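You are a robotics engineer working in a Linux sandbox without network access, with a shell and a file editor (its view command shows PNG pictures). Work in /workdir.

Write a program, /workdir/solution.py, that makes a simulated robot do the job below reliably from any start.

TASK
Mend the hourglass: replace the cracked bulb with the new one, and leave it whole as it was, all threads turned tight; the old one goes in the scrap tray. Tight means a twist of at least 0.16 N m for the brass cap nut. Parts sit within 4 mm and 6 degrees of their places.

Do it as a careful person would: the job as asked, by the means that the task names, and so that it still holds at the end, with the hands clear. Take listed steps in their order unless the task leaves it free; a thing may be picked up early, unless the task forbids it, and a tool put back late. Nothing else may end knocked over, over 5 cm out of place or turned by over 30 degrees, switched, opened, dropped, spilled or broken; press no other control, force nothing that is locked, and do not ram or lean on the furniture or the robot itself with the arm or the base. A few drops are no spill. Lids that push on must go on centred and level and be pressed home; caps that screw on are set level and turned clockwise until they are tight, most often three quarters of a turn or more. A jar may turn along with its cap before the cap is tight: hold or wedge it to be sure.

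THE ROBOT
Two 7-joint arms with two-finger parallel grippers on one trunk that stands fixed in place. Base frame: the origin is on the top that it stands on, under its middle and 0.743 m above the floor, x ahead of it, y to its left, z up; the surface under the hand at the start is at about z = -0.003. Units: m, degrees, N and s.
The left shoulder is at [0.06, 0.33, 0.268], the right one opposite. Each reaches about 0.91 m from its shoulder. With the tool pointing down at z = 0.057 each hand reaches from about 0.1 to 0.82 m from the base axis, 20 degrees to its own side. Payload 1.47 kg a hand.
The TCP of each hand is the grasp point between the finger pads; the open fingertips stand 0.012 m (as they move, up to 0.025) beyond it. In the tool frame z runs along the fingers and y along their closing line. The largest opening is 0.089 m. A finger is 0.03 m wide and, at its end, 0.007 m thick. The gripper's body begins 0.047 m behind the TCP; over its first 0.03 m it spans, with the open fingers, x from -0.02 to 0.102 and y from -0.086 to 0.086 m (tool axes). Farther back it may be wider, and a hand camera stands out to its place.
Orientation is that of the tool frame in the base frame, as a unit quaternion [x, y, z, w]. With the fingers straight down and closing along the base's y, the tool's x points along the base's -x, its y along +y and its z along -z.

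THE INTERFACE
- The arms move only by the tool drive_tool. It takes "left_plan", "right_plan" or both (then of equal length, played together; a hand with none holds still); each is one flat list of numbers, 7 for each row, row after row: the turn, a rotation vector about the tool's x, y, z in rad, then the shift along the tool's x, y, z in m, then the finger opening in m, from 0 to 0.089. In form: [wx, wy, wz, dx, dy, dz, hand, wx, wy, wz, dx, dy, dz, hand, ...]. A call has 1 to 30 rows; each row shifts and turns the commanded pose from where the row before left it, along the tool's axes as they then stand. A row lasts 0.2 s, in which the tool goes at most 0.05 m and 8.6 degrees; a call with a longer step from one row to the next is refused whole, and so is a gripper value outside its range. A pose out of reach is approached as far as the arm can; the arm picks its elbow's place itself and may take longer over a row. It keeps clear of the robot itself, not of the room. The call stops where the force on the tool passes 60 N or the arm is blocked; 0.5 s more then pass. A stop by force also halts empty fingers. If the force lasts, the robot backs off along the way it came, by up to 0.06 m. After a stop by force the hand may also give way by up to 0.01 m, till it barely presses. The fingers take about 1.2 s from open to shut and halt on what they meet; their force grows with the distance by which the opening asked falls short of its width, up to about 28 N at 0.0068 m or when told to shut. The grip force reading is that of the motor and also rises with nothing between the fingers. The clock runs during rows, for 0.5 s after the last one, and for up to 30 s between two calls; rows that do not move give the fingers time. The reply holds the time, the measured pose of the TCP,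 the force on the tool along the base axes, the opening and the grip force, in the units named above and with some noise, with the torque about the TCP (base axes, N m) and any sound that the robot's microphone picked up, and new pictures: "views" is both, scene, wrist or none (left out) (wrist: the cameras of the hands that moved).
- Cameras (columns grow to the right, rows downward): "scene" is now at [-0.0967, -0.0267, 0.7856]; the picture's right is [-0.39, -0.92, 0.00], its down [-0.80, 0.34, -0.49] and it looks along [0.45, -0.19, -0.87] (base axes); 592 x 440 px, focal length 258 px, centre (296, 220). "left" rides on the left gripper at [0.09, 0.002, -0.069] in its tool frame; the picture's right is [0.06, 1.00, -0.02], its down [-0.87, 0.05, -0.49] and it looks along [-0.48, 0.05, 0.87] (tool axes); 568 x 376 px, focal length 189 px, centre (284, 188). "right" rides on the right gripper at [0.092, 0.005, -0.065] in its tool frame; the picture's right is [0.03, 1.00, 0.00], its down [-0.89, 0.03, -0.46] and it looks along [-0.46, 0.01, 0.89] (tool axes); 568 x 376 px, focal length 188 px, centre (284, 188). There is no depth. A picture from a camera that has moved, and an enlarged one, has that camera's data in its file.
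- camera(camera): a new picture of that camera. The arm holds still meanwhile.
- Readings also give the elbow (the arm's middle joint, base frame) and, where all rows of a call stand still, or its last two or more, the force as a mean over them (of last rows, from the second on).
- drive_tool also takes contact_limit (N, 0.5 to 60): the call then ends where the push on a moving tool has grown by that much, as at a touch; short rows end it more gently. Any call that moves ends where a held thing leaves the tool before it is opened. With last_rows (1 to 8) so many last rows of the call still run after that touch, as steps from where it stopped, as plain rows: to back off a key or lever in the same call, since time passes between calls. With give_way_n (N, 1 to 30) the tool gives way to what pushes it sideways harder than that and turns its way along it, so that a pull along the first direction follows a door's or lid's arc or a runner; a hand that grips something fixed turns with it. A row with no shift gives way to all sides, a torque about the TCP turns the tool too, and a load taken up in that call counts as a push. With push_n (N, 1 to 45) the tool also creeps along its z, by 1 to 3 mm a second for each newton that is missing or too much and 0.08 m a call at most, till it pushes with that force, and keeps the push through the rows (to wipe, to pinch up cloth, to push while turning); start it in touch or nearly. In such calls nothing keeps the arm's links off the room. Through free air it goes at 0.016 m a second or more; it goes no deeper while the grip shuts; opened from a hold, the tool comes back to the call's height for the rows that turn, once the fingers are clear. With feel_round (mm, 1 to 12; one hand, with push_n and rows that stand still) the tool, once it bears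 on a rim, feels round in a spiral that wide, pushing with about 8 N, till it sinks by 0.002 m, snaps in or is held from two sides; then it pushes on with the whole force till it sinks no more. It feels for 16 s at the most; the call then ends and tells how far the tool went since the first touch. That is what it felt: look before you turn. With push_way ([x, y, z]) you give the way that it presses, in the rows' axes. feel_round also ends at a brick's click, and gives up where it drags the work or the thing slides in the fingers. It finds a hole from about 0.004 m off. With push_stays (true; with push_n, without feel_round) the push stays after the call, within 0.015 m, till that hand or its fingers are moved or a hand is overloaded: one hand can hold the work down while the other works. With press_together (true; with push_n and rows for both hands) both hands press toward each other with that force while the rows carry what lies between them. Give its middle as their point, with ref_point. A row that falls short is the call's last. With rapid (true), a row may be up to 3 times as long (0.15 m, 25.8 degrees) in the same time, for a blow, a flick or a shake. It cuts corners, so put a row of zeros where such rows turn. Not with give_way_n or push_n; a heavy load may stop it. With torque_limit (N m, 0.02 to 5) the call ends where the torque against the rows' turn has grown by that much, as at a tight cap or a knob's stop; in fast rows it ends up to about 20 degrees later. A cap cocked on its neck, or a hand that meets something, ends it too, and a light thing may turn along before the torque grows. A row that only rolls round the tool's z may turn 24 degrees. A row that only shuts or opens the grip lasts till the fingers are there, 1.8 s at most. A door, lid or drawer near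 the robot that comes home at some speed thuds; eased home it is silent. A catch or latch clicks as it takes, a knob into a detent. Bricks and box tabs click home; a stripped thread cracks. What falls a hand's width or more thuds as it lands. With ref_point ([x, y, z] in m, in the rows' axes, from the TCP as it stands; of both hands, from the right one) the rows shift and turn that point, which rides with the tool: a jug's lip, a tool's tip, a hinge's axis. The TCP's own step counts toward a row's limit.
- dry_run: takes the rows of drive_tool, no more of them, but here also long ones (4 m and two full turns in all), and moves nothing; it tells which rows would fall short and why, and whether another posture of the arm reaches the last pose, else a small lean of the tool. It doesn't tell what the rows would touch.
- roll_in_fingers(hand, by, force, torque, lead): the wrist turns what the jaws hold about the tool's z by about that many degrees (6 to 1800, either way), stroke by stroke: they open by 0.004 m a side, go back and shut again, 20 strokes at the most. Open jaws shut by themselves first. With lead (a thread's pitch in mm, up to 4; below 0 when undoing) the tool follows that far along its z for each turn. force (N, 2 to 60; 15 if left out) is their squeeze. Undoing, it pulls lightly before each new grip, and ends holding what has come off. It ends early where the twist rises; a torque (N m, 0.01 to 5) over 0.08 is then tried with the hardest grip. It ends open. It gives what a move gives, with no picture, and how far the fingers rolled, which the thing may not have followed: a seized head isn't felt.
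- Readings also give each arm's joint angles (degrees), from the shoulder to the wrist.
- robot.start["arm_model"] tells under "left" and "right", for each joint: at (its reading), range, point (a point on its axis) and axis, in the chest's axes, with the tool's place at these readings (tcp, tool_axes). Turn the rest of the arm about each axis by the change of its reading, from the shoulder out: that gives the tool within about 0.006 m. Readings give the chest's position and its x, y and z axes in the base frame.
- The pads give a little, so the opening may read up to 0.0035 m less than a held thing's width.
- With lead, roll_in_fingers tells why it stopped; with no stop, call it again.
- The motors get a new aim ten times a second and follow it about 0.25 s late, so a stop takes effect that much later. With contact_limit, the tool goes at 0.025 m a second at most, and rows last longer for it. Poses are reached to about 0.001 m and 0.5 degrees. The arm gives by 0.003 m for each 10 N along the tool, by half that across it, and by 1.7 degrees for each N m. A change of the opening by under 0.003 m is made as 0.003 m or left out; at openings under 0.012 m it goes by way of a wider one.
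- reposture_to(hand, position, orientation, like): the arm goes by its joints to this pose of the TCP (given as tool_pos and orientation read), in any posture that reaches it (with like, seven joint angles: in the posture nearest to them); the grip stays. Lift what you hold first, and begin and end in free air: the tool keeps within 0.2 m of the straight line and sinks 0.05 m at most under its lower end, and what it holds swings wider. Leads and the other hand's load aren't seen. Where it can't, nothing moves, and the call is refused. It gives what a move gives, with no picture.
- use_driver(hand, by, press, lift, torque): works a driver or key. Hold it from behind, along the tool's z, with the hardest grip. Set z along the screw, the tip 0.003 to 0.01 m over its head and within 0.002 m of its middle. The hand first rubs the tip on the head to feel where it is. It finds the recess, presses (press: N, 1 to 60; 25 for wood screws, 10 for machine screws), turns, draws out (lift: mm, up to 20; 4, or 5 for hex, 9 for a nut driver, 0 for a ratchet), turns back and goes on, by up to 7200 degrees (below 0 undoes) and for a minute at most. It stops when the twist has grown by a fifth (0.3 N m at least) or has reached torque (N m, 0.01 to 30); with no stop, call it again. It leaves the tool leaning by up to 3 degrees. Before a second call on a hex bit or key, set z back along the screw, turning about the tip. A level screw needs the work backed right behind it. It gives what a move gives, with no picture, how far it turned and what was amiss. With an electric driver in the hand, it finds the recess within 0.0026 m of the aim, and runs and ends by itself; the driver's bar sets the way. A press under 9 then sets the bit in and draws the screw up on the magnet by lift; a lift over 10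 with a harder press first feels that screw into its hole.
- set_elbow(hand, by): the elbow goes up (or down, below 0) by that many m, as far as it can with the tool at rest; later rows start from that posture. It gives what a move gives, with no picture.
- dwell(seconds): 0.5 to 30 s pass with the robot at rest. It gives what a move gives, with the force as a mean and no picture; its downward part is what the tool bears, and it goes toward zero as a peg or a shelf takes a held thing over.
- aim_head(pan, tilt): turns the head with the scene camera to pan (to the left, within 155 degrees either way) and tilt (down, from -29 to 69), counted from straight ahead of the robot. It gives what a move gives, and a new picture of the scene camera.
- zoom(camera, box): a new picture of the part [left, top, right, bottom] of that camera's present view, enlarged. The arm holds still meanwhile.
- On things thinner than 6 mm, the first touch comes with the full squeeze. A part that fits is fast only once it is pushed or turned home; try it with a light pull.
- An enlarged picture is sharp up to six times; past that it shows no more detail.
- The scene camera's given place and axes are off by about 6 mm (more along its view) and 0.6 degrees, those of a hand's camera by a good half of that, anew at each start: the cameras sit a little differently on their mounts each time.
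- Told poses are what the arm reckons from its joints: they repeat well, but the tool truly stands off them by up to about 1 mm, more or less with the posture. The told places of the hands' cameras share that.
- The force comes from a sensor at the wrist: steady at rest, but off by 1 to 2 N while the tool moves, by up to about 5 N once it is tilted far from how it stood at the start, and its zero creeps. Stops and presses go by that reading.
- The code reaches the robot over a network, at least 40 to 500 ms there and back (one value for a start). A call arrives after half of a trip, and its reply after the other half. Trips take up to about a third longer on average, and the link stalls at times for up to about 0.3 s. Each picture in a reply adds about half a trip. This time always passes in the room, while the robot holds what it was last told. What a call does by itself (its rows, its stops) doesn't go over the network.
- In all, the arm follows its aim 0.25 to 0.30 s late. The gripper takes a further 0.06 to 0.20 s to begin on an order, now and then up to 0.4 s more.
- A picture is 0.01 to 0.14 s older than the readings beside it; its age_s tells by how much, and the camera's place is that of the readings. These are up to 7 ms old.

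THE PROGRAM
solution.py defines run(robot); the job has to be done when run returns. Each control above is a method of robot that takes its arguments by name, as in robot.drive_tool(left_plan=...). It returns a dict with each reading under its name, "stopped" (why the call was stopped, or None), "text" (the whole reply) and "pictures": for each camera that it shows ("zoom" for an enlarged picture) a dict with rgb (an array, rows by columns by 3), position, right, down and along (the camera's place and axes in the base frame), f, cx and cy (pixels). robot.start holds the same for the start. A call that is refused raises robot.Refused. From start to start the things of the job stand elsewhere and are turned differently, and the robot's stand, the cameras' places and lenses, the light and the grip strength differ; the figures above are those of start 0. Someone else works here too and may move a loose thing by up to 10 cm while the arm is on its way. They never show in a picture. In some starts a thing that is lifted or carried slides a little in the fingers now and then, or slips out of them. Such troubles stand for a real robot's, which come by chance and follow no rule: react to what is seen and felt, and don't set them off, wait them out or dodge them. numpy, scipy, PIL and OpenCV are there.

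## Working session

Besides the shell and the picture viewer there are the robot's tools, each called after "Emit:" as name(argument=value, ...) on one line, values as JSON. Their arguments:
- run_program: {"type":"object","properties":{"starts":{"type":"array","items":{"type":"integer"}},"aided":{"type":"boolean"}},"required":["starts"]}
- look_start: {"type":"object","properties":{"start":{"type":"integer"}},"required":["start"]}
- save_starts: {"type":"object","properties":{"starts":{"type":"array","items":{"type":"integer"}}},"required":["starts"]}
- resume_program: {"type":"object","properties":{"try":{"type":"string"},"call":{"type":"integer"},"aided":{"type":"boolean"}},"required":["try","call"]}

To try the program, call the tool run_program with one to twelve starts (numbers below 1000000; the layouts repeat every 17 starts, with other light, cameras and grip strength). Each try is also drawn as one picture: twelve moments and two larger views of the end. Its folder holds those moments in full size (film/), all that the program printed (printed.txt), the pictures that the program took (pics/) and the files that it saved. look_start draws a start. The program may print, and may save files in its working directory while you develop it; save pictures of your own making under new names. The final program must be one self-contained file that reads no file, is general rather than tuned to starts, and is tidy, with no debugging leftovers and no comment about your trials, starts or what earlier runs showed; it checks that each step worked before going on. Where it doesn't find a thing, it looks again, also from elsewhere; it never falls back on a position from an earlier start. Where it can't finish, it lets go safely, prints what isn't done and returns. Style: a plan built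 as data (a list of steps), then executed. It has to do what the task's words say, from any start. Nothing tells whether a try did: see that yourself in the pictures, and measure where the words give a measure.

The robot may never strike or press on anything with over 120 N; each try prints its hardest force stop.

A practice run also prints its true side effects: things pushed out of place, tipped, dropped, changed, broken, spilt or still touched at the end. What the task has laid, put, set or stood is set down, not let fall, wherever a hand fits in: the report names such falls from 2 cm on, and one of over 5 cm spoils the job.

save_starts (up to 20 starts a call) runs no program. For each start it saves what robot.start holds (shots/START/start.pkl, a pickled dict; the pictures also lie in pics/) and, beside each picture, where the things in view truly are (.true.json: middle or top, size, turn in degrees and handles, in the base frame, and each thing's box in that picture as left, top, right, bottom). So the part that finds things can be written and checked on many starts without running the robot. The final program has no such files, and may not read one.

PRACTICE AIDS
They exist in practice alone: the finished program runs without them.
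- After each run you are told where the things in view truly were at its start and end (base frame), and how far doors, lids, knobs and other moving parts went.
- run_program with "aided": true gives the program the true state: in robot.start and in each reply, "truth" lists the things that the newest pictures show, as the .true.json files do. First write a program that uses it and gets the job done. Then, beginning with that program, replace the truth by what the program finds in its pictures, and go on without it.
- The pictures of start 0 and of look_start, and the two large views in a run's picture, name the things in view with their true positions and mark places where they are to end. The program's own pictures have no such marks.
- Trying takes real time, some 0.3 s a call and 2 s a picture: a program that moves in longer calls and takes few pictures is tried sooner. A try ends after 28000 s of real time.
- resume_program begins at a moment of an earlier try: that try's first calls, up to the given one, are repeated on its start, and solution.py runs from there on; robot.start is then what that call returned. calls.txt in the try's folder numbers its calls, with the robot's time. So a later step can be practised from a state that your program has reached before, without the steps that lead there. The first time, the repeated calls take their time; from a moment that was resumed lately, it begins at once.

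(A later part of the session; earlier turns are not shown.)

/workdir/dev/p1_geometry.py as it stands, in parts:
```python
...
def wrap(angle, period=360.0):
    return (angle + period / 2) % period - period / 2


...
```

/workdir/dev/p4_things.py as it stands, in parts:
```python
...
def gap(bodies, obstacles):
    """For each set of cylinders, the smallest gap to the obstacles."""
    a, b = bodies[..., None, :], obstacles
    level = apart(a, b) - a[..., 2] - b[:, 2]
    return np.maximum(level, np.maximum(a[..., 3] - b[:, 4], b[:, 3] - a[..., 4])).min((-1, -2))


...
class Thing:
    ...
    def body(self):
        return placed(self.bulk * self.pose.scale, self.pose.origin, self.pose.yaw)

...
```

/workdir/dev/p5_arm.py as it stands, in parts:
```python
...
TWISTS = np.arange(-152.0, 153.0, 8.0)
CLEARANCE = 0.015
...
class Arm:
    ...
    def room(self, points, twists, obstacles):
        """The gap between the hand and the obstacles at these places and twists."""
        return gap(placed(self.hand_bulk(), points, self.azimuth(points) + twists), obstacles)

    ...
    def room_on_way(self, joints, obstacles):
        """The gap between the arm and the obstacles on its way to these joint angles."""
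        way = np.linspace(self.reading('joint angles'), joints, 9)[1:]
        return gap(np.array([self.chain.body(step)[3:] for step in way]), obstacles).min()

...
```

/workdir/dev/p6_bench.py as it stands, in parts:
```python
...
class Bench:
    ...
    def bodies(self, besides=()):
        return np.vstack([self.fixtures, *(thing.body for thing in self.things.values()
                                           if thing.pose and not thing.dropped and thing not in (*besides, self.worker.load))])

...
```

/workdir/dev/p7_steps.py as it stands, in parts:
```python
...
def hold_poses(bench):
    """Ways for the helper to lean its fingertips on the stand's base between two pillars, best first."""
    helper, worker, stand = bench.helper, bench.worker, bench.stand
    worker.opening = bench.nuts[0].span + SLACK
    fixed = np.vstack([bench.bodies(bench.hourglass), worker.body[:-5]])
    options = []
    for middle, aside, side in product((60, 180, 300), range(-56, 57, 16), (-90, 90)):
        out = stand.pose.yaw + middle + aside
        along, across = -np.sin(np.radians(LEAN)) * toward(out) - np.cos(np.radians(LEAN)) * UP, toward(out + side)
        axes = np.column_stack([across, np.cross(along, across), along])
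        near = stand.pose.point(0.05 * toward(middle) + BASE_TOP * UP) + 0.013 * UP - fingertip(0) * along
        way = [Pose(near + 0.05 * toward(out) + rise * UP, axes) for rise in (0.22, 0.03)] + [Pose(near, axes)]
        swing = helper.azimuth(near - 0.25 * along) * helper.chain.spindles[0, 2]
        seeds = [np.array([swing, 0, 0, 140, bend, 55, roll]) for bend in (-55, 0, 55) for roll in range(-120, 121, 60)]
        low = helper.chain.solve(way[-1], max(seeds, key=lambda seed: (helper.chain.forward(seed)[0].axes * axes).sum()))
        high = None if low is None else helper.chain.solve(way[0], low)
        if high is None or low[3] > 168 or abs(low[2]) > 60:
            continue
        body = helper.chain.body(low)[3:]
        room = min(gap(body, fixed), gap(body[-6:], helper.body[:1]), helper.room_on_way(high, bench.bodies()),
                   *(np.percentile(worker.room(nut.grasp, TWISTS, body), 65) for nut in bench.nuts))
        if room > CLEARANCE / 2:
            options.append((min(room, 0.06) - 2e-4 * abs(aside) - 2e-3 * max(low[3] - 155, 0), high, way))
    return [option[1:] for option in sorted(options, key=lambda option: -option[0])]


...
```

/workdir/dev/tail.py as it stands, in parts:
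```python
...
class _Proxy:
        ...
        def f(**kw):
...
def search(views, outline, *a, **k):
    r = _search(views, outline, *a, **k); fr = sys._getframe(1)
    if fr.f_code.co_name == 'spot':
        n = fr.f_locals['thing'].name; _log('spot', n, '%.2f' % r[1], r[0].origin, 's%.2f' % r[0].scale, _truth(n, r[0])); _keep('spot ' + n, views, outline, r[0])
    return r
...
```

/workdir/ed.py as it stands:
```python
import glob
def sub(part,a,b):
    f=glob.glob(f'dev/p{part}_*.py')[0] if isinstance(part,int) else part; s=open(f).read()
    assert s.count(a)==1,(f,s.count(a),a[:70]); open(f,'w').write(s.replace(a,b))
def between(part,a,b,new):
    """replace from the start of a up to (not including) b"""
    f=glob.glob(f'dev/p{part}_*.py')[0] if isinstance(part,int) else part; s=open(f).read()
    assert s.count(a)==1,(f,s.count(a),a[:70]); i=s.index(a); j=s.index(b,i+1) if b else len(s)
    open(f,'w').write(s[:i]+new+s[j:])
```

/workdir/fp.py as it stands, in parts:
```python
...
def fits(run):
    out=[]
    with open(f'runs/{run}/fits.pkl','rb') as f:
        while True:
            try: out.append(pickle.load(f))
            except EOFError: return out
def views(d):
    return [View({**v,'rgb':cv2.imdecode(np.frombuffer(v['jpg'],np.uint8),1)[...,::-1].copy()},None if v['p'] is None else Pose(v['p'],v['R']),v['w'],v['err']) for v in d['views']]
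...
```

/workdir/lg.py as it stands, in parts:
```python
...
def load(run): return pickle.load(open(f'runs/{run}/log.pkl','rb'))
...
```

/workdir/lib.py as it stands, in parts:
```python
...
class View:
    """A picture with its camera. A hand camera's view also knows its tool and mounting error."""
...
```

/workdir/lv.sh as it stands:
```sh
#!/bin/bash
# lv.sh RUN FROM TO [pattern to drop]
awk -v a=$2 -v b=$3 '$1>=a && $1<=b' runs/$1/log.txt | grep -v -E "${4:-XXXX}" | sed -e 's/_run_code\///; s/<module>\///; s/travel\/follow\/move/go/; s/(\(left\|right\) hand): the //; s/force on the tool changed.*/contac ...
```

Emit:
run_program(starts=[1,2,3,5,6,9,11,12,13,15,16,27], aided=true)

```text
start 1: the program ran to its end; ended at 1519 s after 632 calls; force stops 0; side effects: none; picture: runs/014_start1/film.png
truly, at the start (base frame, m): hourglass stand middle [0.237, -0.2, 0.078], turned -133.0 degrees; new bulb middle [0.378, -0.035, 0.058], turned -2.0 degrees; walnut top plate middle [0.237, -0.2, 0.158], turned -133.0 degrees; brass cap nut middle [0.272, -0.233, 0.162], turned -133.0 degrees; brass cap nut middle [0.248, -0.153, 0.162], turned -133.0 degrees; brass cap nut middle [0.191, -0.214, 0.162], turned -133.0 degrees; cracked bulb middle [0.237, -0.2, 0.077], turned -133.0 degrees; scrap top [0.288, 0.203, -0.001], turned -109.0 degrees; cork rest middle [0.308, -0.03, 0.003], turned -81.0 degrees; leaflet middle [0.566, -0.065, 0.12], turned -106.0 degrees
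truly, at the end (base frame, m): hourglass stand middle [0.237, -0.2, 0.078], turned -133.0 degrees; new bulb middle [0.237, -0.201, 0.077], turned -23.0 degrees; cork collar middle [0.238, -0.201, 0.138], turned -126.0 degrees; walnut top plate middle [0.237, -0.201, 0.158], turned -134.0 degrees; brass cap nut middle [0.272, -0.233, 0.162], turned -59.0 degrees; brass cap nut middle [0.248, -0.153, 0.162], turned 8.0 degrees; brass cap nut middle [0.191, -0.214, 0.162], turned -143.0 degrees; cracked bulb middle [0.287, 0.207, 0.062], turned -59.0 degrees; scrap top [0.288, 0.203, -0.001], turned -109.0 degrees; aloe plant middle [0.607, -0.551, 0.143], turned -94.0 degrees; leaflet middle [0.566, -0.065, 0.12], turned -106.0 degrees; cork rest middle [0.308, -0.03, 0.003], turned -81.0 degrees; scrap tray middle [0.288, 0.203, 0.01], turned -109.0 degrees
T170 the fingers lost the third cap nut
T201 the fingers lost the third cap nut
T543 the other hand does not get to the base
T549 the other hand does not get to the base
T555 the other hand does not get to the base
T562 the other hand does not get to the base
T587 the fingers slip on the third cap nut before it is surely tight
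T600 the fingers slip on the third cap nut before it is surely tight
The hourglass is mended.

start 2: the program ran to its end; ended at 1131 s after 513 calls; force stops 0; side effects: none; picture: runs/014_start2/film.png
truly, at the start (base frame, m): hourglass stand middle [0.323, -0.112, 0.086], turned -99.0 degrees; new bulb middle [0.167, 0.083, 0.064], turned -36.0 degrees; walnut top plate middle [0.323, -0.112, 0.176], turned -99.0 degrees; brass cap nut middle [0.376, -0.121, 0.18], turned -99.0 degrees; brass cap nut middle [0.303, -0.062, 0.18], turned -99.0 degrees; brass cap nut middle [0.289, -0.155, 0.18], turned -99.0 degrees; cracked bulb middle [0.323, -0.112, 0.085], turned -99.0 degrees; scrap top [0.303, 0.28, -0.003], turned -91.0 degrees; leaflet middle [0.605, 0.085, 0.122], turned -106.0 degrees; cork rest middle [0.333, 0.101, 0.002], turned -52.0 degrees; scrap tray middle [0.303, 0.28, 0.009], turned -91.0 degrees
truly, at the end (base frame, m): hourglass stand middle [0.323, -0.113, 0.086], turned -99.0 degrees; new bulb middle [0.324, -0.113, 0.085], turned -38.0 degrees; cork collar middle [0.324, -0.114, 0.153], turned -101.0 degrees; walnut top plate middle [0.324, -0.114, 0.176], turned -100.0 degrees; brass cap nut middle [0.377, -0.122, 0.18], turned 1.0 degrees; brass cap nut middle [0.304, -0.062, 0.18], turned -104.0 degrees; brass cap nut middle [0.289, -0.155, 0.18], turned -62.0 degrees; cracked bulb middle [0.298, 0.278, 0.068], turned -42.0 degrees; scrap top [0.303, 0.28, -0.003], turned -91.0 degrees; aloe plant middle [0.627, -0.45, 0.141], turned -93.0 degrees; scrap tray middle [0.303, 0.28, 0.009], turned -91.0 degrees
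The hourglass is mended.

start 3: the program ran to its end; ended at 1296 s after 530 calls; force stops 0; side effects: none; picture: runs/014_start3/film.png
truly, at the start (base frame, m): hourglass stand middle [0.332, -0.125, 0.089], turned -64.0 degrees; new bulb middle [0.234, 0.064, 0.066], turned -127.0 degrees; walnut top plate middle [0.332, -0.125, 0.182], turned -64.0 degrees; brass cap nut middle [0.383, -0.1, 0.187], turned -64.0 degrees; brass cap nut middle [0.286, -0.093, 0.187], turned -64.0 degrees; brass cap nut middle [0.328, -0.181, 0.187], turned -64.0 degrees; cracked bulb middle [0.332, -0.125, 0.088], turned -64.0 degrees; scrap top [0.269, 0.446, -0.003], turned -91.0 degrees; aloe plant middle [0.628, -0.289, 0.141], turned -91.0 degrees; leaflet middle [0.578, 0.214, 0.117], turned -94.0 degrees
truly, at the end (base frame, m): hourglass stand middle [0.333, -0.125, 0.089], turned -64.0 degrees; new bulb middle [0.331, -0.125, 0.088], turned -128.0 degrees; cork collar middle [0.332, -0.126, 0.159], turned -64.0 degrees; walnut top plate middle [0.332, -0.125, 0.182], turned -65.0 degrees; brass cap nut middle [0.383, -0.101, 0.187], turned -13.0 degrees; brass cap nut middle [0.286, -0.094, 0.187], turned -13.0 degrees; brass cap nut middle [0.328, -0.181, 0.187], turned 15.0 degrees; cracked bulb middle [0.274, 0.446, 0.071], turned -1.0 degrees; scrap top [0.269, 0.446, -0.003], turned -91.0 degrees; aloe plant middle [0.628, -0.289, 0.141], turned -91.0 degrees; leaflet middle [0.578, 0.214, 0.117], turned -94.0 degrees; cork rest middle [0.253, 0.259, 0.002], turned -71.0 degrees; scrap tray middle [0.269, 0.446, 0.01], turned -91.0 degrees
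T378 the second cap nut does not take the thread
The hourglass is mended.

start 5: the program ran to its end; ended at 1373 s after 653 calls; force stops 0; side effects: none; picture: runs/014_start5/film.png
truly, at the start (base frame, m): hourglass stand middle [0.227, -0.201, 0.083], turned -92.0 degrees; new bulb middle [0.264, -0.041, 0.062], turned -114.0 degrees; walnut top plate middle [0.227, -0.201, 0.17], turned -92.0 degrees; brass cap nut middle [0.279, -0.202, 0.174], turned -92.0 degrees; brass cap nut middle [0.202, -0.155, 0.174], turned -92.0 degrees; brass cap nut middle [0.199, -0.245, 0.174], turned -92.0 degrees; cracked bulb middle [0.227, -0.201, 0.082], turned -92.0 degrees; scrap top [0.314, 0.29, -0.003], turned -109.0 degrees; leaflet middle [0.6, 0.013, 0.125], turned -93.0 degrees; cork rest middle [0.319, 0.092, 0.001], turned -102.0 degrees
truly, at the end (base frame, m): hourglass stand middle [0.228, -0.201, 0.083], turned -92.0 degrees; new bulb middle [0.229, -0.201, 0.082], turned 124.0 degrees; walnut top plate middle [0.227, -0.2, 0.17], turned -92.0 degrees; brass cap nut middle [0.281, -0.202, 0.174], turned -56.0 degrees; brass cap nut middle [0.203, -0.154, 0.174], turned 9.0 degrees; brass cap nut middle [0.2, -0.245, 0.174], turned 83.0 degrees; cracked bulb middle [0.31, 0.29, 0.065], turned -39.0 degrees; scrap top [0.314, 0.29, -0.003], turned -109.0 degrees; aloe plant middle [0.599, -0.476, 0.141], turned -97.0 degrees; scrap tray middle [0.314, 0.29, 0.009], turned -109.0 degrees
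T152 the second cap nut does not come off
T407 the top plate does not go into its place
The hourglass is mended.

start 6: the program ran to its end; ended at 489 s after 256 calls; force stops 0; side effects: none; picture: runs/014_start6/film.png
truly, at the start (base frame, m): hourglass stand middle [0.162, 0.108, 0.081], turned -69.0 degrees; new bulb middle [0.328, 0.286, 0.06], turned 122.0 degrees; walnut top plate middle [0.162, 0.108, 0.169], turned -69.0 degrees; brass cap nut middle [0.211, 0.127, 0.173], turned -69.0 degrees; brass cap nut middle [0.12, 0.141, 0.173], turned -69.0 degrees; brass cap nut middle [0.154, 0.056, 0.173], turned -69.0 degrees; scrap top [0.28, 0.475, -0.005], turned -90.0 degrees; leaflet middle [0.482, 0.275, 0.119], turned -93.0 degrees; cork rest middle [0.313, 0.204, -0.001], turned -88.0 degrees; scrap tray middle [0.28, 0.475, 0.007], turned -90.0 degrees
truly, at the end (base frame, m): hourglass stand middle [0.192, 0.088, 0.081], turned -66.0 degrees; new bulb middle [0.328, 0.286, 0.06], turned 122.0 degrees; cork collar middle [0.185, -0.12, -0.004], turned -168.0 degrees; walnut top plate middle [0.335, -0.164, 0.007], turned -68.0 degrees; brass cap nut middle [0.245, -0.074, -0.001], turned 149.0 degrees; brass cap nut middle [0.306, -0.045, -0.001], turned -106.0 degrees; brass cap nut middle [0.137, -0.013, 0.0], turned -5.0 degrees; cracked bulb middle [0.192, 0.089, 0.08], turned -56.0 degrees; scrap top [0.28, 0.475, -0.005], turned -90.0 degrees; leaflet middle [0.482, 0.275, 0.119], turned -93.0 degrees; cork rest middle [0.313, 0.204, -0.001], turned -88.0 degrees; aloe plant middle [0.597, -0.257, 0.139], turned -95.0 degrees
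T148 the third cap nut slipped out of the fingers
T206 the cracked bulb slipped out of the fingers
T223 the cracked bulb is nowhere to be seen
T239 the cracked bulb is nowhere to be seen
T255 the cracked bulb is nowhere to be seen
Stopped, because the cracked bulb is nowhere to be seen. Not done: put the cracked bulb in the scrap tray; put in the new bulb; put on the cork collar; put on the top plate; screw on the first cap nut; screw on the second cap nut; screw on the third cap nut; hold the stand; tighten the first cap nut; tighten the second cap nut; tighten the third cap nut; let go of the stand; put the hourglass back in its place; take the hands away.

start 9: the program ran to its end; ended at 1349 s after 589 calls; force stops 0; side effects: none; picture: runs/014_start9/film.png
truly, at the start (base frame, m): hourglass stand middle [0.188, -0.239, 0.076], turned -87.0 degrees; new bulb middle [0.323, -0.168, 0.056], turned -95.0 degrees; walnut top plate middle [0.188, -0.239, 0.158], turned -87.0 degrees; brass cap nut middle [0.238, -0.236, 0.162], turned -87.0 degrees; brass cap nut middle [0.161, -0.197, 0.162], turned -87.0 degrees; brass cap nut middle [0.166, -0.283, 0.162], turned -87.0 degrees; cracked bulb middle [0.188, -0.239, 0.075], turned -87.0 degrees; scrap top [0.264, 0.217, -0.004], turned -99.0 degrees; aloe plant middle [0.649, -0.503, 0.139], turned -89.0 degrees; cork rest middle [0.319, -0.025, -0.001], turned -134.0 degrees
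truly, at the end (base frame, m): hourglass stand middle [0.189, -0.239, 0.076], turned -86.0 degrees; new bulb middle [0.19, -0.239, 0.075], turned -96.0 degrees; cork collar middle [0.19, -0.239, 0.138], turned -94.0 degrees; walnut top plate middle [0.19, -0.239, 0.158], turned -86.0 degrees; brass cap nut middle [0.239, -0.236, 0.162], turned -27.0 degrees; brass cap nut middle [0.162, -0.197, 0.162], turned -33.0 degrees; brass cap nut middle [0.167, -0.283, 0.162], turned 73.0 degrees; cracked bulb middle [0.262, 0.218, 0.06], turned -65.0 degrees; scrap top [0.264, 0.217, -0.004], turned -99.0 degrees
The hourglass is mended.

start 11: the program ran to its end; ended at 1118 s after 511 calls; force stops 0; side effects: none; picture: runs/014_start11/film.png
truly, at the start (base frame, m): hourglass stand middle [0.359, -0.049, 0.089], turned -79.0 degrees; new bulb middle [0.4, 0.176, 0.068], turned 154.0 degrees; walnut top plate middle [0.359, -0.049, 0.178], turned -79.0 degrees; brass cap nut middle [0.412, -0.039, 0.183], turned -79.0 degrees; brass cap nut middle [0.324, -0.009, 0.183], turned -79.0 degrees; brass cap nut middle [0.342, -0.1, 0.183], turned -79.0 degrees; cracked bulb middle [0.359, -0.049, 0.088], turned -79.0 degrees; scrap top [0.301, 0.346, 0.002], turned -75.0 degrees; cork rest middle [0.301, 0.167, 0.006], turned -92.0 degrees; leaflet middle [0.559, 0.285, 0.125], turned -88.0 degrees; scrap tray middle [0.301, 0.346, 0.014], turned -75.0 degrees
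truly, at the end (base frame, m): hourglass stand middle [0.36, -0.049, 0.089], turned -79.0 degrees; new bulb middle [0.36, -0.049, 0.088], turned -78.0 degrees; cork collar middle [0.36, -0.049, 0.156], turned -78.0 degrees; walnut top plate middle [0.36, -0.049, 0.178], turned -78.0 degrees; brass cap nut middle [0.413, -0.038, 0.183], turned -18.0 degrees; brass cap nut middle [0.325, -0.009, 0.183], turned -18.0 degrees; brass cap nut middle [0.343, -0.1, 0.183], turned 16.0 degrees; cracked bulb middle [0.298, 0.35, 0.072], turned -26.0 degrees; scrap top [0.301, 0.346, 0.002], turned -75.0 degrees; leaflet middle [0.559, 0.285, 0.125], turned -88.0 degrees; scrap tray middle [0.301, 0.346, 0.014], turned -75.0 degrees
The hourglass is mended.

start 12: the program ran to its end; ended at 908 s after 458 calls; force stops 0; side effects: none; picture: runs/014_start12/film.png
truly, at the start (base frame, m): hourglass stand middle [0.21, -0.053, 0.084], turned -139.0 degrees; new bulb middle [0.395, 0.128, 0.063], turned -61.0 degrees; walnut top plate middle [0.21, -0.053, 0.171], turned -139.0 degrees; brass cap nut middle [0.244, -0.093, 0.175], turned -139.0 degrees; brass cap nut middle [0.227, -0.004, 0.175], turned -139.0 degrees; brass cap nut middle [0.159, -0.063, 0.175], turned -139.0 degrees; cracked bulb middle [0.21, -0.053, 0.083], turned -139.0 degrees; scrap top [0.292, 0.404, -0.001], turned -84.0 degrees; cork rest middle [0.298, 0.18, 0.003], turned -90.0 degrees
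truly, at the end (base frame, m): hourglass stand middle [0.208, -0.052, 0.084], turned -140.0 degrees; new bulb middle [0.209, -0.052, 0.083], turned -140.0 degrees; cork collar middle [0.209, -0.052, 0.149], turned -141.0 degrees; walnut top plate middle [0.209, -0.052, 0.171], turned -141.0 degrees; brass cap nut middle [0.241, -0.092, 0.175], turned -99.0 degrees; brass cap nut middle [0.226, -0.003, 0.175], turned 7.0 degrees; brass cap nut middle [0.156, -0.061, 0.175], turned -46.0 degrees; cracked bulb middle [0.298, 0.398, 0.067], turned -15.0 degrees; scrap top [0.292, 0.404, -0.001], turned -84.0 degrees; aloe plant middle [0.658, -0.326, 0.142], turned -90.0 degrees; scrap tray middle [0.292, 0.404, 0.01], turned -84.0 degrees; leaflet middle [0.626, 0.238, 0.123], turned -82.0 degrees
The hourglass is mended.

start 13: the program ran to its end; ended at 1104 s after 504 calls; force stops 0; side effects: none; picture: runs/014_start13/film.png
truly, at the start (base frame, m): hourglass stand middle [0.282, -0.145, 0.082], turned -146.0 degrees; new bulb middle [0.115, -0.048, 0.061], turned 4.0 degrees; walnut top plate middle [0.282, -0.145, 0.168], turned -146.0 degrees; brass cap nut middle [0.311, -0.188, 0.173], turned -146.0 degrees; brass cap nut middle [0.305, -0.098, 0.173], turned -146.0 degrees; brass cap nut middle [0.23, -0.149, 0.173], turned -146.0 degrees; cracked bulb middle [0.282, -0.145, 0.081], turned -146.0 degrees; scrap top [0.267, 0.211, -0.003], turned -108.0 degrees; leaflet middle [0.572, 0.002, 0.124], turned -82.0 degrees; cork rest middle [0.323, 0.012, 0.001], turned -117.0 degrees; scrap tray middle [0.267, 0.211, 0.008], turned -108.0 degrees
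truly, at the end (base frame, m): hourglass stand middle [0.323, -0.22, 0.082], turned 64.0 degrees; new bulb middle [0.322, -0.22, 0.081], turned 172.0 degrees; walnut top plate middle [0.323, -0.22, 0.168], turned 64.0 degrees; brass cap nut middle [0.276, -0.197, 0.173], turned 147.0 degrees; brass cap nut middle [0.326, -0.272, 0.173], turned 129.0 degrees; brass cap nut middle [0.366, -0.191, 0.173], turned -23.0 degrees; cracked bulb middle [0.275, 0.205, 0.064], turned -60.0 degrees; scrap top [0.267, 0.211, -0.003], turned -108.0 degrees; aloe plant middle [0.603, -0.53, 0.14], turned -93.0 degrees; scrap tray middle [0.267, 0.211, 0.008], turned -108.0 degrees
T428 the other hand does not get to the base
T434 the other hand does not get to the base
T440 the other hand does not get to the base
T446 the other hand does not get to the base
T458 the fingers slip on the first cap nut before it is surely tight
T471 the fingers slip on the first cap nut before it is surely tight
T488 the fingers slip on the first cap nut before it is surely tight
T501 the fingers slip on the first cap nut before it is surely tight
Stopped, because the fingers slip on the first cap nut before it is surely tight. Not done: tighten the first cap nut; tighten the second cap nut; tighten the third cap nut; let go of the stand; put the hourglass back in its place; take the hands away.

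start 15: the program ran to its end; ended at 1135 s after 527 calls; force stops 0; side effects: none; picture: runs/014_start15/film.png
truly, at the start (base frame, m): hourglass stand middle [0.213, -0.026, 0.09], turned -77.0 degrees; new bulb middle [0.145, 0.095, 0.067], turned -67.0 degrees; walnut top plate middle [0.213, -0.026, 0.182], turned -77.0 degrees; brass cap nut middle [0.267, -0.014, 0.186], turned -77.0 degrees; brass cap nut middle [0.176, 0.015, 0.186], turned -77.0 degrees; brass cap nut middle [0.197, -0.079, 0.186], turned -77.0 degrees; cracked bulb middle [0.213, -0.026, 0.089], turned -77.0 degrees; scrap top [0.249, 0.442, -0.001], turned -88.0 degrees; leaflet middle [0.528, 0.279, 0.129], turned -95.0 degrees; cork rest middle [0.238, 0.256, 0.004], turned -75.0 degrees; scrap tray middle [0.249, 0.442, 0.012], turned -88.0 degrees
truly, at the end (base frame, m): hourglass stand middle [0.212, -0.025, 0.09], turned -77.0 degrees; new bulb middle [0.212, -0.026, 0.089], turned 99.0 degrees; cork collar middle [0.212, -0.026, 0.158], turned -79.0 degrees; walnut top plate middle [0.212, -0.026, 0.182], turned -77.0 degrees; brass cap nut middle [0.266, -0.013, 0.186], turned 18.0 degrees; brass cap nut middle [0.174, 0.015, 0.186], turned 18.0 degrees; brass cap nut middle [0.196, -0.078, 0.186], turned -92.0 degrees; cracked bulb middle [0.25, 0.447, 0.072], turned 1.0 degrees; scrap top [0.249, 0.442, -0.001], turned -88.0 degrees; leaflet middle [0.528, 0.279, 0.129], turned -95.0 degrees; cork rest middle [0.238, 0.256, 0.004], turned -75.0 degrees; scrap tray middle [0.249, 0.442, 0.012], turned -88.0 degrees
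T521 the stand does not stay where it is put
The hourglass is mended.

start 16: the program ran to its end; ended at 1550 s after 641 calls; force stops 0; side effects: none; picture: runs/014_start16/film.png
truly, at the start (base frame, m): hourglass stand middle [0.235, -0.276, 0.076], turned -119.0 degrees; new bulb middle [0.41, -0.196, 0.056], turned 150.0 degrees; walnut top plate middle [0.235, -0.276, 0.158], turned -119.0 degrees; brass cap nut middle [0.279, -0.3, 0.162], turned -119.0 degrees; brass cap nut middle [0.235, -0.226, 0.162], turned -119.0 degrees; brass cap nut middle [0.193, -0.301, 0.162], turned -119.0 degrees; cracked bulb middle [0.235, -0.276, 0.075], turned -119.0 degrees; scrap top [0.293, 0.162, -0.005], turned -108.0 degrees; cork rest middle [0.264, 0.001, -0.001], turned -107.0 degrees; aloe plant middle [0.578, -0.556, 0.139], turned -96.0 degrees; leaflet middle [0.527, 0.125, 0.118], turned -101.0 degrees
truly, at the end (base frame, m): hourglass stand middle [0.236, -0.276, 0.076], turned -120.0 degrees; new bulb middle [0.236, -0.277, 0.075], turned 84.0 degrees; cork collar middle [0.236, -0.277, 0.137], turned -111.0 degrees; walnut top plate middle [0.237, -0.276, 0.158], turned -120.0 degrees; brass cap nut middle [0.279, -0.301, 0.162], turned -90.0 degrees; brass cap nut middle [0.236, -0.226, 0.162], turned -12.0 degrees; brass cap nut middle [0.193, -0.301, 0.162], turned -114.0 degrees; cracked bulb middle [0.299, 0.169, 0.06], turned -64.0 degrees; scrap top [0.293, 0.162, -0.005], turned -108.0 degrees; aloe plant middle [0.578, -0.556, 0.139], turned -96.0 degrees; leaflet middle [0.527, 0.125, 0.118], turned -101.0 degrees
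T181 the left arm fell short (out of reach)
T228 the robot refused reposture_to (it found no way there; nothing moved)
T306 the fingers missed the cork collar
T400 the top plate does not go into its place
The hourglass is mended.

start 27: the program ran to its end; ended at 1559 s after 666 calls; force stops 0; side effects: none; picture: runs/014_start27/film.png
truly, at the start (base frame, m): hourglass stand middle [0.321, -0.139, 0.09], turned -66.0 degrees; new bulb middle [0.258, 0.085, 0.068], turned 100.0 degrees; walnut top plate middle [0.321, -0.139, 0.182], turned -66.0 degrees; brass cap nut middle [0.371, -0.117, 0.187], turned -66.0 degrees; brass cap nut middle [0.276, -0.107, 0.187], turned -66.0 degrees; brass cap nut middle [0.315, -0.194, 0.187], turned -66.0 degrees; cracked bulb middle [0.321, -0.139, 0.089], turned -66.0 degrees; scrap top [0.297, 0.377, 0.0], turned -80.0 degrees; leaflet middle [0.519, 0.193, 0.133], turned -90.0 degrees; cork rest middle [0.31, 0.176, 0.004], turned -116.0 degrees
truly, at the end (base frame, m): hourglass stand middle [0.32, -0.144, 0.09], turned -66.0 degrees; new bulb middle [0.32, -0.144, 0.089], turned 110.0 degrees; cork collar middle [0.321, -0.145, 0.159], turned -66.0 degrees; walnut top plate middle [0.32, -0.145, 0.182], turned -67.0 degrees; brass cap nut middle [0.37, -0.122, 0.187], turned -134.0 degrees; brass cap nut middle [0.275, -0.111, 0.187], turned -16.0 degrees; brass cap nut middle [0.313, -0.199, 0.187], turned -134.0 degrees; cracked bulb middle [0.298, 0.374, 0.072], turned -3.0 degrees; scrap top [0.297, 0.377, 0.0], turned -80.0 degrees; leaflet middle [0.519, 0.193, 0.133], turned -90.0 degrees; scrap tray middle [0.297, 0.377, 0.012], turned -80.0 degrees
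T527 the stand does not stay where it is put
T573 the stand does not stay where it is put
T618 the stand does not stay where it is put
T665 the stand does not stay where it is put
Stopped, because the stand does not stay where it is put. Not done: put the hourglass back in its place; take the hands away.
```

```bash
cd /workdir
cat > l2.sh <<'EOF'
#!/bin/bash
W=${W:-200} ./lv.sh $1 $2 $3 "${4:-XXXX}" | sed -E 's/ \. ([lr]) ([a-z_]+\/)?/ \1 /; s/ q \[[^]]*\]//; s/ e0\.[0-9]+//; s/STOP in row/S/; s/; the commanded.*//' | cut -d' ' -f2,4-
EOF
chmod +x l2.sh; ./l2.sh 014_start6 143 150; echo; ./l2.sh 014_start6 200 212;  for r in runs/014_*; do echo -n "${r#runs/014_}: "; grep 'inhand down' $r/log.txt | sed -E 's/.*inhand down //; s/ toolyaw.*//; s/(first|second|third) cap //; s/ yaw [-0-9.]+//; s/err //; s/ tilt 0//; s/  */ /g; s/\[ /[/; s/(top|cork|cracked|new) //' | python3 -c "
import sys,re
o=[]
for l in sys.stdin:
    m=re.search(r'\[(.*)\]',l)
    if not m: o.append(l.strip()+'?'); continue
    v=[float(x) for x in m.group(1).split()]
    if max(map(abs,v))>1.4 or 'tilt' in l: o.append(l.strip())
print(o[:12])"; done
```

```text
143 l stroke 16 [.1856 .0359 .1947] tw-153 F [-.3,-.4,0.4] T .0 w .0327
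144 l stroke 15 [.1859 .0348 .1965] tw153 F [-1.4,-2.8,0.1] T .01 w .02
145 l is_threaded/creep 13 [.1863 .0353 .197 ] tw152 F [-.6,-.3,0.0] T -.01 w .02 S 3 contact
146 l is_threaded/creep 12 [.1856 .0356 .209 ] tw152 F [-.3,-.3,-.1] T -.01 w .02
147 inhand grip third cap nut err [-.5 -.7 -.6] yaw -26.3 tilt 1 toolyaw 85
148 l go 18 [ .2129 -.1357 .2338] tw-36 F [-.2,-.4,0.7] T .01 w .0 {'heard': 'thud'} S 13 held thing left the tool
148 SOUND ['heard: thud']
148 TROUBLE the third cap nut slipped out of the fingers
149 l let_go 2 [ .2128 -.1357 .2337] tw-36 F [-.3,-.3,0.4] T -.01 w .0127
150 l follow/move 1 [ .2131 -.136 .2696] tw-36 F [-.3,-.3,0.6] T -.01 w .0127
150 STEP 7 take off the top plate real 552

200 l settle/move 1 [.1924 .0873 .133 ] tw25 F [-.5,-.4,0.7] T .0 w .0645
201 l settle/move 1 [.191 .0884 .1331] tw25 F [-.4,-.3,0.7] T .0 w .0645
202 l settle/move 1 [.1923 .0876 .1329] tw25 F [-.5,-.3,0.7] T .0 w .0645
203 l pick/close_on 2 [.1923 .0875 .133 ] tw25 F [-.3,-.1,1.0] T .0 w .0516
204 inhand grip cracked bulb err [-. . 1.3] yaw -.1 tilt 1 toolyaw -36
205 l pick/creep 7 [.192 .0878 .1543] tw25 F [-.4,-.3,-.5] T -.01 w .0516
206 l go 21 [.1992 .0923 .31 ] tw25 F [-.5,0.0,0.9] T .0 w .0084 S 5 held thing left the tool
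206 TROUBLE the cracked bulb slipped out of the fingers
207 l let_go 2 [.1993 .0924 .3097] tw25 F [-.5,-.3,0.8] T -.01 w .0216
208 l go 18 [.3404 .5658 .2904] tw20 F [-.4,-.4,0.6] T .0 w .0875
210 l go 11 [.3148 .3635 .2905] tw-83 F [-.3,-.5,0.5] T .0 w .0875
211 spot scrap tray .64 [ .288 .472 -.009] s0.95 err [ 8. -3. -.] yaw 24.0 tilt 0
212 l go 14 [ .1992 -.0176 .2914] tw-22 F [-.5,-.4,0.9] T .0 w .0875
start1: ['nut [0.5 -3.7 -1.1] tilt 1', 'nut [0.1 -0.7 -2.1] tilt 1', 'nut [0.1 -0.1 -2.1] tilt 1']
start11: ['nut [0.2 1. -2.6]', 'nut [-0.8 2.2 -2.4]']
start12: ['nut [-1.5 0.7 -0.6]', 'bulb [1.4 0.5 1.3] tilt 1']
start13: ['nut [-1. 1.3 -1.9]']
start15: ['nut [-0.4 -1.6 -1.6]', 'nut [-1.7 0.4 -1. ]', 'collar [-0.9 -0.5 -1.5]', 'bulb [-0.9 0. 0.1] tilt 1', 'nut [-0.9 -0.5 -0.2] tilt 2']
start16: ['nut [1. 2.3 -1.4]', 'nut [0.8 1.5 -1.2] tilt 1', 'nut [-3.1 -5.4 -1.3] tilt 1', 'plate [-2.9 -1.7 3.5] tilt 1', 'collar [-0.4 1.5 -1.3]', 'bulb [0.4 1.7 -0.6]', 'collar [0.6 1.2 -0.2] tilt 1', 'plate [0.8 0.3 3.5]', 'plate [0.3 1.2 3.5]', 'plate [0.7 1.2 3.4]', 'plate [0. 0.5 3.2]', 'plate [0.4 0.6 3.3]']
start2: ['nut [-0.4 -0.8 -1.8]', 'nut [-0.2 -0.7 -1.8]', 'nut [0.6 -0.1 -1.8]', 'bulb [0.3 0.1 1.6]', 'nut [-0. -0. -1.2] tilt 1']
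start27: ['nut [0.5 0.6 1.6]', 'plate [-2.7 -1.1 4.2]', 'nut [0.7 0.1 0.3] tilt 2']
start3: ['nut [-0.7 0.6 -1.6]', 'plate [1. -0. 4.2] tilt 2', 'plate [0.4 0.6 2.6]', 'nut [-0.6 0.2 3. ]', 'nut [-0.1 -0.3 3.4] tilt 2', 'nut [-0.3 0.3 3.5] tilt 2', 'nut [0.4 0.4 3.4] tilt 2', 'nut [0.2 0.5 3.3] tilt 2', 'nut [-0.3 0.1 3.3] tilt 2', 'nut [-0.5 0.5 4.2] tilt 2', 'nut [-0.3 0.7 3.5]']
start5: ['nut [0.1 0.4 -0.9] tilt 1', 'nut [-1.6 -0. -2.1] tilt 1', 'plate [1.2 -1.9 8.2] tilt 3', 'plate [0.5 -1.4 8.6] tilt 3', 'plate [0.6 -1.7 8.8] tilt 3', 'plate [0.8 -1.1 6.9] tilt 2', 'plate [1. -1.3 6.5] tilt 2', 'plate [0.9 -1.6 6. ] tilt 1', 'plate [0.8 -1.5 6.1] tilt 1', 'plate [2.3 0.5 5.2] tilt 1']
start6: ['plate [0.3 -0.2 5. ] tilt 1']
start9: ['nut [0.5 -0.5 -0.6] tilt 1', 'nut [-0.1 2.2 -1.4] tilt 1', 'nut [0.1 -0.6 -1.7]', 'nut [-0.2 -0. -1.8]']
```

```bash
cd /workdir && ./l2.sh 014_start1 156 176; echo; ./l2.sh 014_start1 197 208 'settle|go '; echo; ./l2.sh 014_start5 134 157 'stroke 16'
```

```text
156 l is_threaded/creep 15 [ .2204 -.2024 .1858] tw153 F [-3.2,-1.5,-1.2] T .01 w .0179 S 5 contact
157 l is_threaded/creep 13 [ .22 -.2023 .1856] tw153 F [-2.4,0.3,0.5] T .02 w .0179 S 2 contact
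158 l stroke 16 [ .2247 -.2016 .1838] tw-152 F [-.1,-.4,0.5] T -.01 w .0312
159 l stroke 15 [ .2196 -.206 .19 ] tw153 F [-5.7,-4.0,5.6] T .01 w .0179
160 l is_threaded/creep 18 [ .2184 -.2054 .1892] tw153 F [-2.1,-1.6,-1.5] T -.01 w .0179 S 6 contact
161 l is_threaded/creep 13 [ .2184 -.2053 .1891] tw153 F [-2.2,-1.4,-1.6] T -.01 w .0179 S 3 contact
162 l stroke 16 [ .2251 -.2008 .185 ] tw-152 F [-3.4,2.9,2.6] T .13 w .0308
163 l settle/move 1 [ .2245 -.2012 .1851] tw-152 F [-3.6,2.9,2.6] T .14 w .0312
164 l settle/move 1 [ .2237 -.2023 .1837] tw-152 F [-3.4,0.8,1.0] T .08 w .0308
165 l settle/move 1 [ .2235 -.2017 .1838] tw-152 F [-3.0,0.1,0.6] T .04 w .0308
166 l stroke 15 [ .2202 -.2069 .1929] tw152 F [-6.6,-5.5,10.2] T .03 w .0182
167 l is_threaded/creep 21 [ .2199 -.205 .193 ] tw151 F [-1.9,-2.1,-1.4] T -.01 w .0182 S 9 contact
168 l is_threaded/creep 12 [ .2203 -.2047 .1932] tw151 F [-2.3,-1.9,-1.6] T .0 w .0182 S 4 contact
169 l stroke 16 [ .2233 -.2014 .1845] tw-152 F [-3.2,0.7,-.1] T .02 w .0312
170 l stroke 15 [ .2264 -.2012 .1847] tw-151 F [2.0,-1.2,0.2] T .0 w .0 S 3 held thing left the tool
170 TROUBLE the fingers lost the third cap nut
171 l let_go 2 [ .2261 -.2013 .1848] tw-151 F [-.9,0.0,0.9] T .0 w .0129
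172 l follow/move 3 [ .2255 -.2014 .2701] tw-151 F [.2,0.1,0.0] T .0 w .0129
173 l go 6 [ .2709 -.1895 .2496] tw-88 F [-.3,0.0,0.4] T .0 w .0502
175 l go 10 [ .271 -.1889 .2483] tw88 F [-.1,0.2,0.1] T .0 w .0502
176 fit match stand .52 [ .2552 -.19 -.0053] y-64.8 t0.0 s0.931 moved [-15.7 -.7 -.1] err [ .2 . -.3] yaw .2 tilt 0

197 l stroke 16 [ .2087 -.1848 .1852] tw-153 F [-1.8,4.0,1.6] T .11 w .0312
201 l stroke 15 [ .2061 -.1872 .1854] tw36 F [-2.2,0.2,0.2] T .0 w .0 S 11 held thing left the tool
201 TROUBLE the fingers lost the third cap nut
203 l follow/move 3 [ .2064 -.1869 .2704] tw36 F [-.3,0.0,0.2] T -.01 w .0129
204 l go 5 [ .2554 -.1897 .2489] tw88 F [-.1,0.0,0.8] T -.01 w .0502
206 l go 10 [ .255 -.1904 .2494] tw-96 F [-.1,-.1,0.1] T .0 w .0502
207 fit match stand .31 [ .2303 -.1996 -.0076] y-50.8 t0.0 s0.931 moved [-25. -9.6 -2.4] err [ 2.3 .4 -2.6] yaw -.8 tilt 0
208 l go 9 [ .1827 -.2074 .2061] tw-16 F [-.2,-.1,0.6] T .0 w .0308

134 l is_threaded/creep 12 [ .2437 -.145 .1995] tw152 F [-.9,4.3,0.7] T .02 w .02 S 4 contact
136 l settle/move 1 [ .2447 -.1445 .1952] tw-152 F [.1,4.5,-1.0] T .03 w .0329
137 l settle/move 1 [ .2449 -.1457 .1961] tw-152 F [.9,3.0,-1.4] T -.01 w .0329
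138 l settle/move 1 [ .2447 -.1458 .1978] tw-152 F [1.9,1.4,-1.1] T -.03 w .0329
139 l stroke 15 [ .2428 -.1452 .1981] tw152 F [-.5,3.1,-.5] T .0 w .0196
140 l is_threaded/creep 13 [ .2427 -.145 .198 ] tw152 F [-.7,3.2,-.3] T .03 w .0196 S 3 contact
141 l is_threaded/creep 13 [ .2432 -.1457 .1983] tw152 F [-1.2,3.5,-.8] T .01 w .0196 S 4 contact
143 l settle/move 1 [ .2455 -.1439 .196 ] tw-152 F [1.4,4.2,0.6] T .03 w .0333
144 l settle/move 1 [ .2443 -.1446 .196 ] tw-152 F [.5,4.3,-.6] T .03 w .0329
145 l stroke 15 [ .2421 -.1458 .1991] tw152 F [-2.0,3.4,1.9] T .0 w .02
146 l is_threaded/creep 14 [ .242 -.1455 .199 ] tw152 F [-1.8,2.7,0.2] T .02 w .02 S 4 contact
147 l is_threaded/creep 13 [ .2425 -.1461 .1993] tw152 F [-1.9,2.7,-.1] T .03 w .02 S 4 contact
149 l settle/move 1 [ .2446 -.1445 .1957] tw-152 F [.6,3.9,-1.3] T .01 w .0329
150 l stroke 15 [ .2452 -.1445 .1981] tw152 F [.8,4.0,0.3] T -.02 w .0196
151 l is_threaded/creep 13 [ .2448 -.1447 .1981] tw152 F [-.7,4.4,1.2] T .02 w .0196 S 3 contact
152 l is_threaded/creep 13 [ .2444 -.1448 .1978] tw152 F [-.3,4.4,0.8] T .01 w .0196 S 4 contact
152 TROUBLE the second cap nut does not come off
153 l let_go 2 [ .2447 -.1466 .1982] tw152 F [-.2,0.5,0.6] T -.01 w .0326
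154 l follow/move 2 [ .2447 -.1471 .2707] tw152 F [.0,0.4,0.8] T .0 w .0326
155 l go 5 [ .2698 -.1919 .2628] tw96 F [.1,0.3,0.8] T .01 w .0503
157 l go 10 [ .27 -.1919 .2626] tw-88 F [.2,0.4,0.5] T .0 w .0503
```

```bash
cd /workdir && cat >> fp.py <<'EOF'
class _U(pickle.Unpickler):
    def persistent_load(s,k): return None if k=='robot' else getattr(lib,k)
def state(run,i):
    def _vset(v,d): v.__dict__.update(d); v.rgb=cv2.imdecode(v.rgb,1); v.tone=np.log(v.rgb.astype(np.float32)+25); v.tensors={}
    View.__setstate__=_vset
    return _U(open(f'runs/{run}/state{i:02d}.pkl','rb')).load()[1]
np.set_printoptions(suppress=True,precision=3,linewidth=200)
EOF
python - <<'EOF'
from fp import *
import inspect
src=inspect.getsource(lib.hold_poses).replace("        if high is None or","        if high is None: continue\n        if 0 and high is None or").replace("        if room > CLEARANCE / 2:","        print(middle,aside,side,'out %.0f'%wrap(out),low.round().astype(int),np.array([gap(body, fixed), gap(body[-6:], helper.body[:1]), helper.room_on_way(high, bench.bodies()),*(np.percentile(worker.room(nut.grasp, TWISTS, body), 65) for nut in bench.nuts)])) if room>-.03 else 0\n        if room > CLEARANCE / 2:")
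exec(src)
for r in ('014_start13','014_start1'):
    b=state(r,16); print(r,b.stand.pose.origin,b.stand.pose.yaw,b.fixtures[2:4,1]); print(len(hold_poses(b)))
EOF
./l2.sh 014_start13 420 428; ./l2.sh 014_start13 447 458 'settle'; ./l2.sh 014_start1 563 615 'settle|go |creep|follow|let_go|stroke [0-9] '
```

```text
014_start13 [ 0.276 -0.134 -0.008] -72.55367928027204 [-5.78  5.64]
60 -56 -90 out -69 [  1   9   3 149  58  59 115] [ 0.084  0.131  0.018 -0.004  0.043  0.061]
60 -56 90 out -69 [  1   9   3 149  58  59 -65] [ 0.027  0.158  0.047 -0.004  0.043  0.061]
60 -40 -90 out -53 [  5  15   2 140  46  65 114] [ 0.047  0.157  0.02  -0.005  0.042  0.059]
60 -40 90 out -53 [  5  15   2 140  46  65 -66] [ 0.014  0.204  0.047 -0.005  0.042  0.059]
60 -24 -90 out -37 [  9  21   1 131  36  72 112] [ 0.013  0.188  0.033 -0.01   0.039  0.047]
60 -24 90 out -37 [  9  21   1 131  36  72 -68] [ 0.009  0.24   0.042 -0.01   0.039  0.047]
60 -8 -90 out -21 [ 13  25   2 123  26  78 109] [-0.009  0.219  0.042 -0.026  0.031  0.031]
60 -8 90 out -21 [ 13  25   2 123  26  78 -71] [-0.009  0.244  0.039 -0.026  0.031  0.031]
180 56 -90 out 163 [ 86   4  -4 156 -66  55  66] [ 0.018  0.125 -0.016  0.075  0.046  0.006]
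180 56 90 out 163 [  86    4   -4  156  -66   55 -114] [ 0.018  0.112 -0.016  0.068  0.046  0.006]
0
014_start1 [ 0.226 -0.199 -0.005] -50.78837807715432 [-5.68  5.62]
60 -56 -90 out -47 [ -1  10   2 148  38  67 108] [ 0.037  0.106  0.046 -0.025  0.04  -0.012]
60 -56 90 out -47 [ -1  10   2 148  38  67 -72] [ 0.025  0.163  0.024 -0.025  0.04  -0.012]
180 24 -90 out 153 [ 98  -3  -3 164 -48  61  72] [-0.01   0.082 -0.005  0.07   0.037  0.012]
180 24 90 out 153 [  98   -3   -3  164  -48   61 -108] [-0.01   0.032 -0.005  0.07   0.037  0.012]
300 56 -90 out -55 [-14  -1   1 162  34  65 104] [0.055 0.028 0.038 0.004 0.065 0.016]
300 56 90 out -55 [-14  -1   1 162  34  65 -76] [0.055 0.081 0.031 0.004 0.057 0.016]
0
420 fit match third cap nut .54 [ .2244 -.1232 .1639] y-72.6 t0.0 s1.002 moved [-.6 -.6 .3] err [-.6 -1.2 -.1] yaw -19.6 tilt 0
420 STEP 16 hold the stand real 1330
421 l follow/move 1 [ .2241 -.1224 .275 ] tw88 F [-.8,1.2,0.5] T .0 w .05
422 l straighten/reposture 0 [ .2242 -.1225 .275 ] tw88 F [-.9,1.1,0.3] T .0 w .05
423 l go 3 [ .2769 -.1337 .2586] tw88 F [-1.0,0.7,0.3] T .01 w .05
425 l go 10 [ .2768 -.1336 .2583] tw-96 F [-.7,0.8,0.4] T .0 w .05
426 fit match stand .59 [ .2709 -.1462 -.0073] y-86.6 t0.0 s1.002 moved [ -4.9 -12.3 .5] err [-1.1 -.2 -.3] yaw -.6 tilt 0
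427 l go 23 [.358 .3312 .421 ] tw0 F [-.5,0.6,0.2] T -.01 w .0331
428 r hold_stand 2 [ .4035 -.5122 .3281] tw10 F [.5,0.3,0.3] T .04 w .0
428 TROUBLE the other hand does not get to the base
447 l go 25 [ .2742 -.1983 .2159] tw40 F [-.8,0.7,0.4] T -.01 w .0331
448 l reach_for/creep 7 [ .274 -.1983 .1908] tw40 F [-.7,1.3,1.0] T -.01 w .0331
449 l stroke 22 [ .2741 -.1978 .1909] tw-40 F [-1.1,2.4,1.1] T .1 w .0194
450 l stroke 7 [ .2737 -.1982 .191 ] tw40 F [-.4,0.7,0.8] T -.01 w .0328
451 l stroke 23 [ .2745 -.1977 .1911] tw-40 F [.9,1.1,0.9] T .1 w .0202
452 l stroke 7 [ .2731 -.1982 .1892] tw40 F [-.8,1.0,0.9] T -.01 w .0331
454 l stroke 22 [ .2745 -.1978 .1913] tw-40 F [-1.3,1.6,0.9] T .01 w .0202
455 l stroke 7 [ .2742 -.1981 .191 ] tw40 F [-.4,0.8,0.4] T -.01 w .0328
456 l stroke 22 [ .2744 -.198 .1912] tw-40 F [-.9,1.0,0.9] T .03 w .0194
457 l stroke 7 [ .275 -.1977 .1911] tw40 F [-.3,1.2,0.9] T -.01 w .0324
458 l stroke 22 [ .2752 -.1973 .1913] tw-40 F [-.7,0.8,0.2] T .08 w .0194
458 TROUBLE the fingers slip on the first cap nut before it is surely tight
569 l stroke 23 [ .2397 -.2345 .1808] tw16 F [.6,0.5,0.2] T -.15 w .0179 S 9 torque grew by the amount asked
571 STEP 18 tighten the second cap nut real 2066
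574 l stroke 23 [ .2353 -.1509 .1801] tw39 F [.4,0.5,0.5] T -.18 w .0179 S 4 torque grew by the amount asked
576 STEP 19 tighten the third cap nut real 2077
579 l stroke 23 [ .1655 -.1969 .18 ] tw32 F [.3,0.1,0.7] T .0 w .0179
581 l stroke 23 [ .1652 -.1963 .1798] tw32 F [.4,0.7,0.6] T -.01 w .0182
583 l stroke 23 [ .1652 -.1963 .1797] tw32 F [.8,0.3,0.4] T -.02 w .0182
585 l stroke 23 [ .1651 -.1962 .1795] tw32 F [.6,0.5,0.5] T .0 w .0182
587 l stroke 23 [ .1652 -.1965 .1794] tw32 F [.3,-.3,0.1] T .01 w .0179
587 TROUBLE the fingers slip on the third cap nut before it is surely tight
592 l stroke 23 [ .1652 -.1964 .1797] tw32 F [.7,0.5,0.5] T .0 w .0182
594 l stroke 23 [ .1652 -.1966 .1801] tw32 F [.8,0.7,0.2] T -.02 w .0182
596 l stroke 23 [ .165 -.1967 .1796] tw32 F [.3,0.4,0.4] T .02 w .0182
598 l stroke 23 [ .1651 -.1967 .1796] tw32 F [1.2,0.7,0.6] T -.01 w .0182
600 l stroke 23 [ .165 -.1967 .1794] tw32 F [.3,0.1,0.5] T -.01 w .0182
600 TROUBLE the fingers slip on the third cap nut before it is surely tight
605 l stroke 23 [ .165 -.1967 .1795] tw32 F [1.3,0.2,0.5] T .02 w .0179
607 l stroke 23 [ .1649 -.1967 .1798] tw32 F [.8,0.2,0.4] T -.02 w .0182
609 l stroke 23 [ .1649 -.1965 .1795] tw32 F [.5,0.2,0.1] T -.02 w .0182
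611 l stroke 23 [ .1655 -.1966 .1799] tw83 F [1.0,0.0,-.1] T -.11 w .0179 S 11 torque grew by the amount asked
613 STEP 21 put the hourglass back in its place real 2376
```

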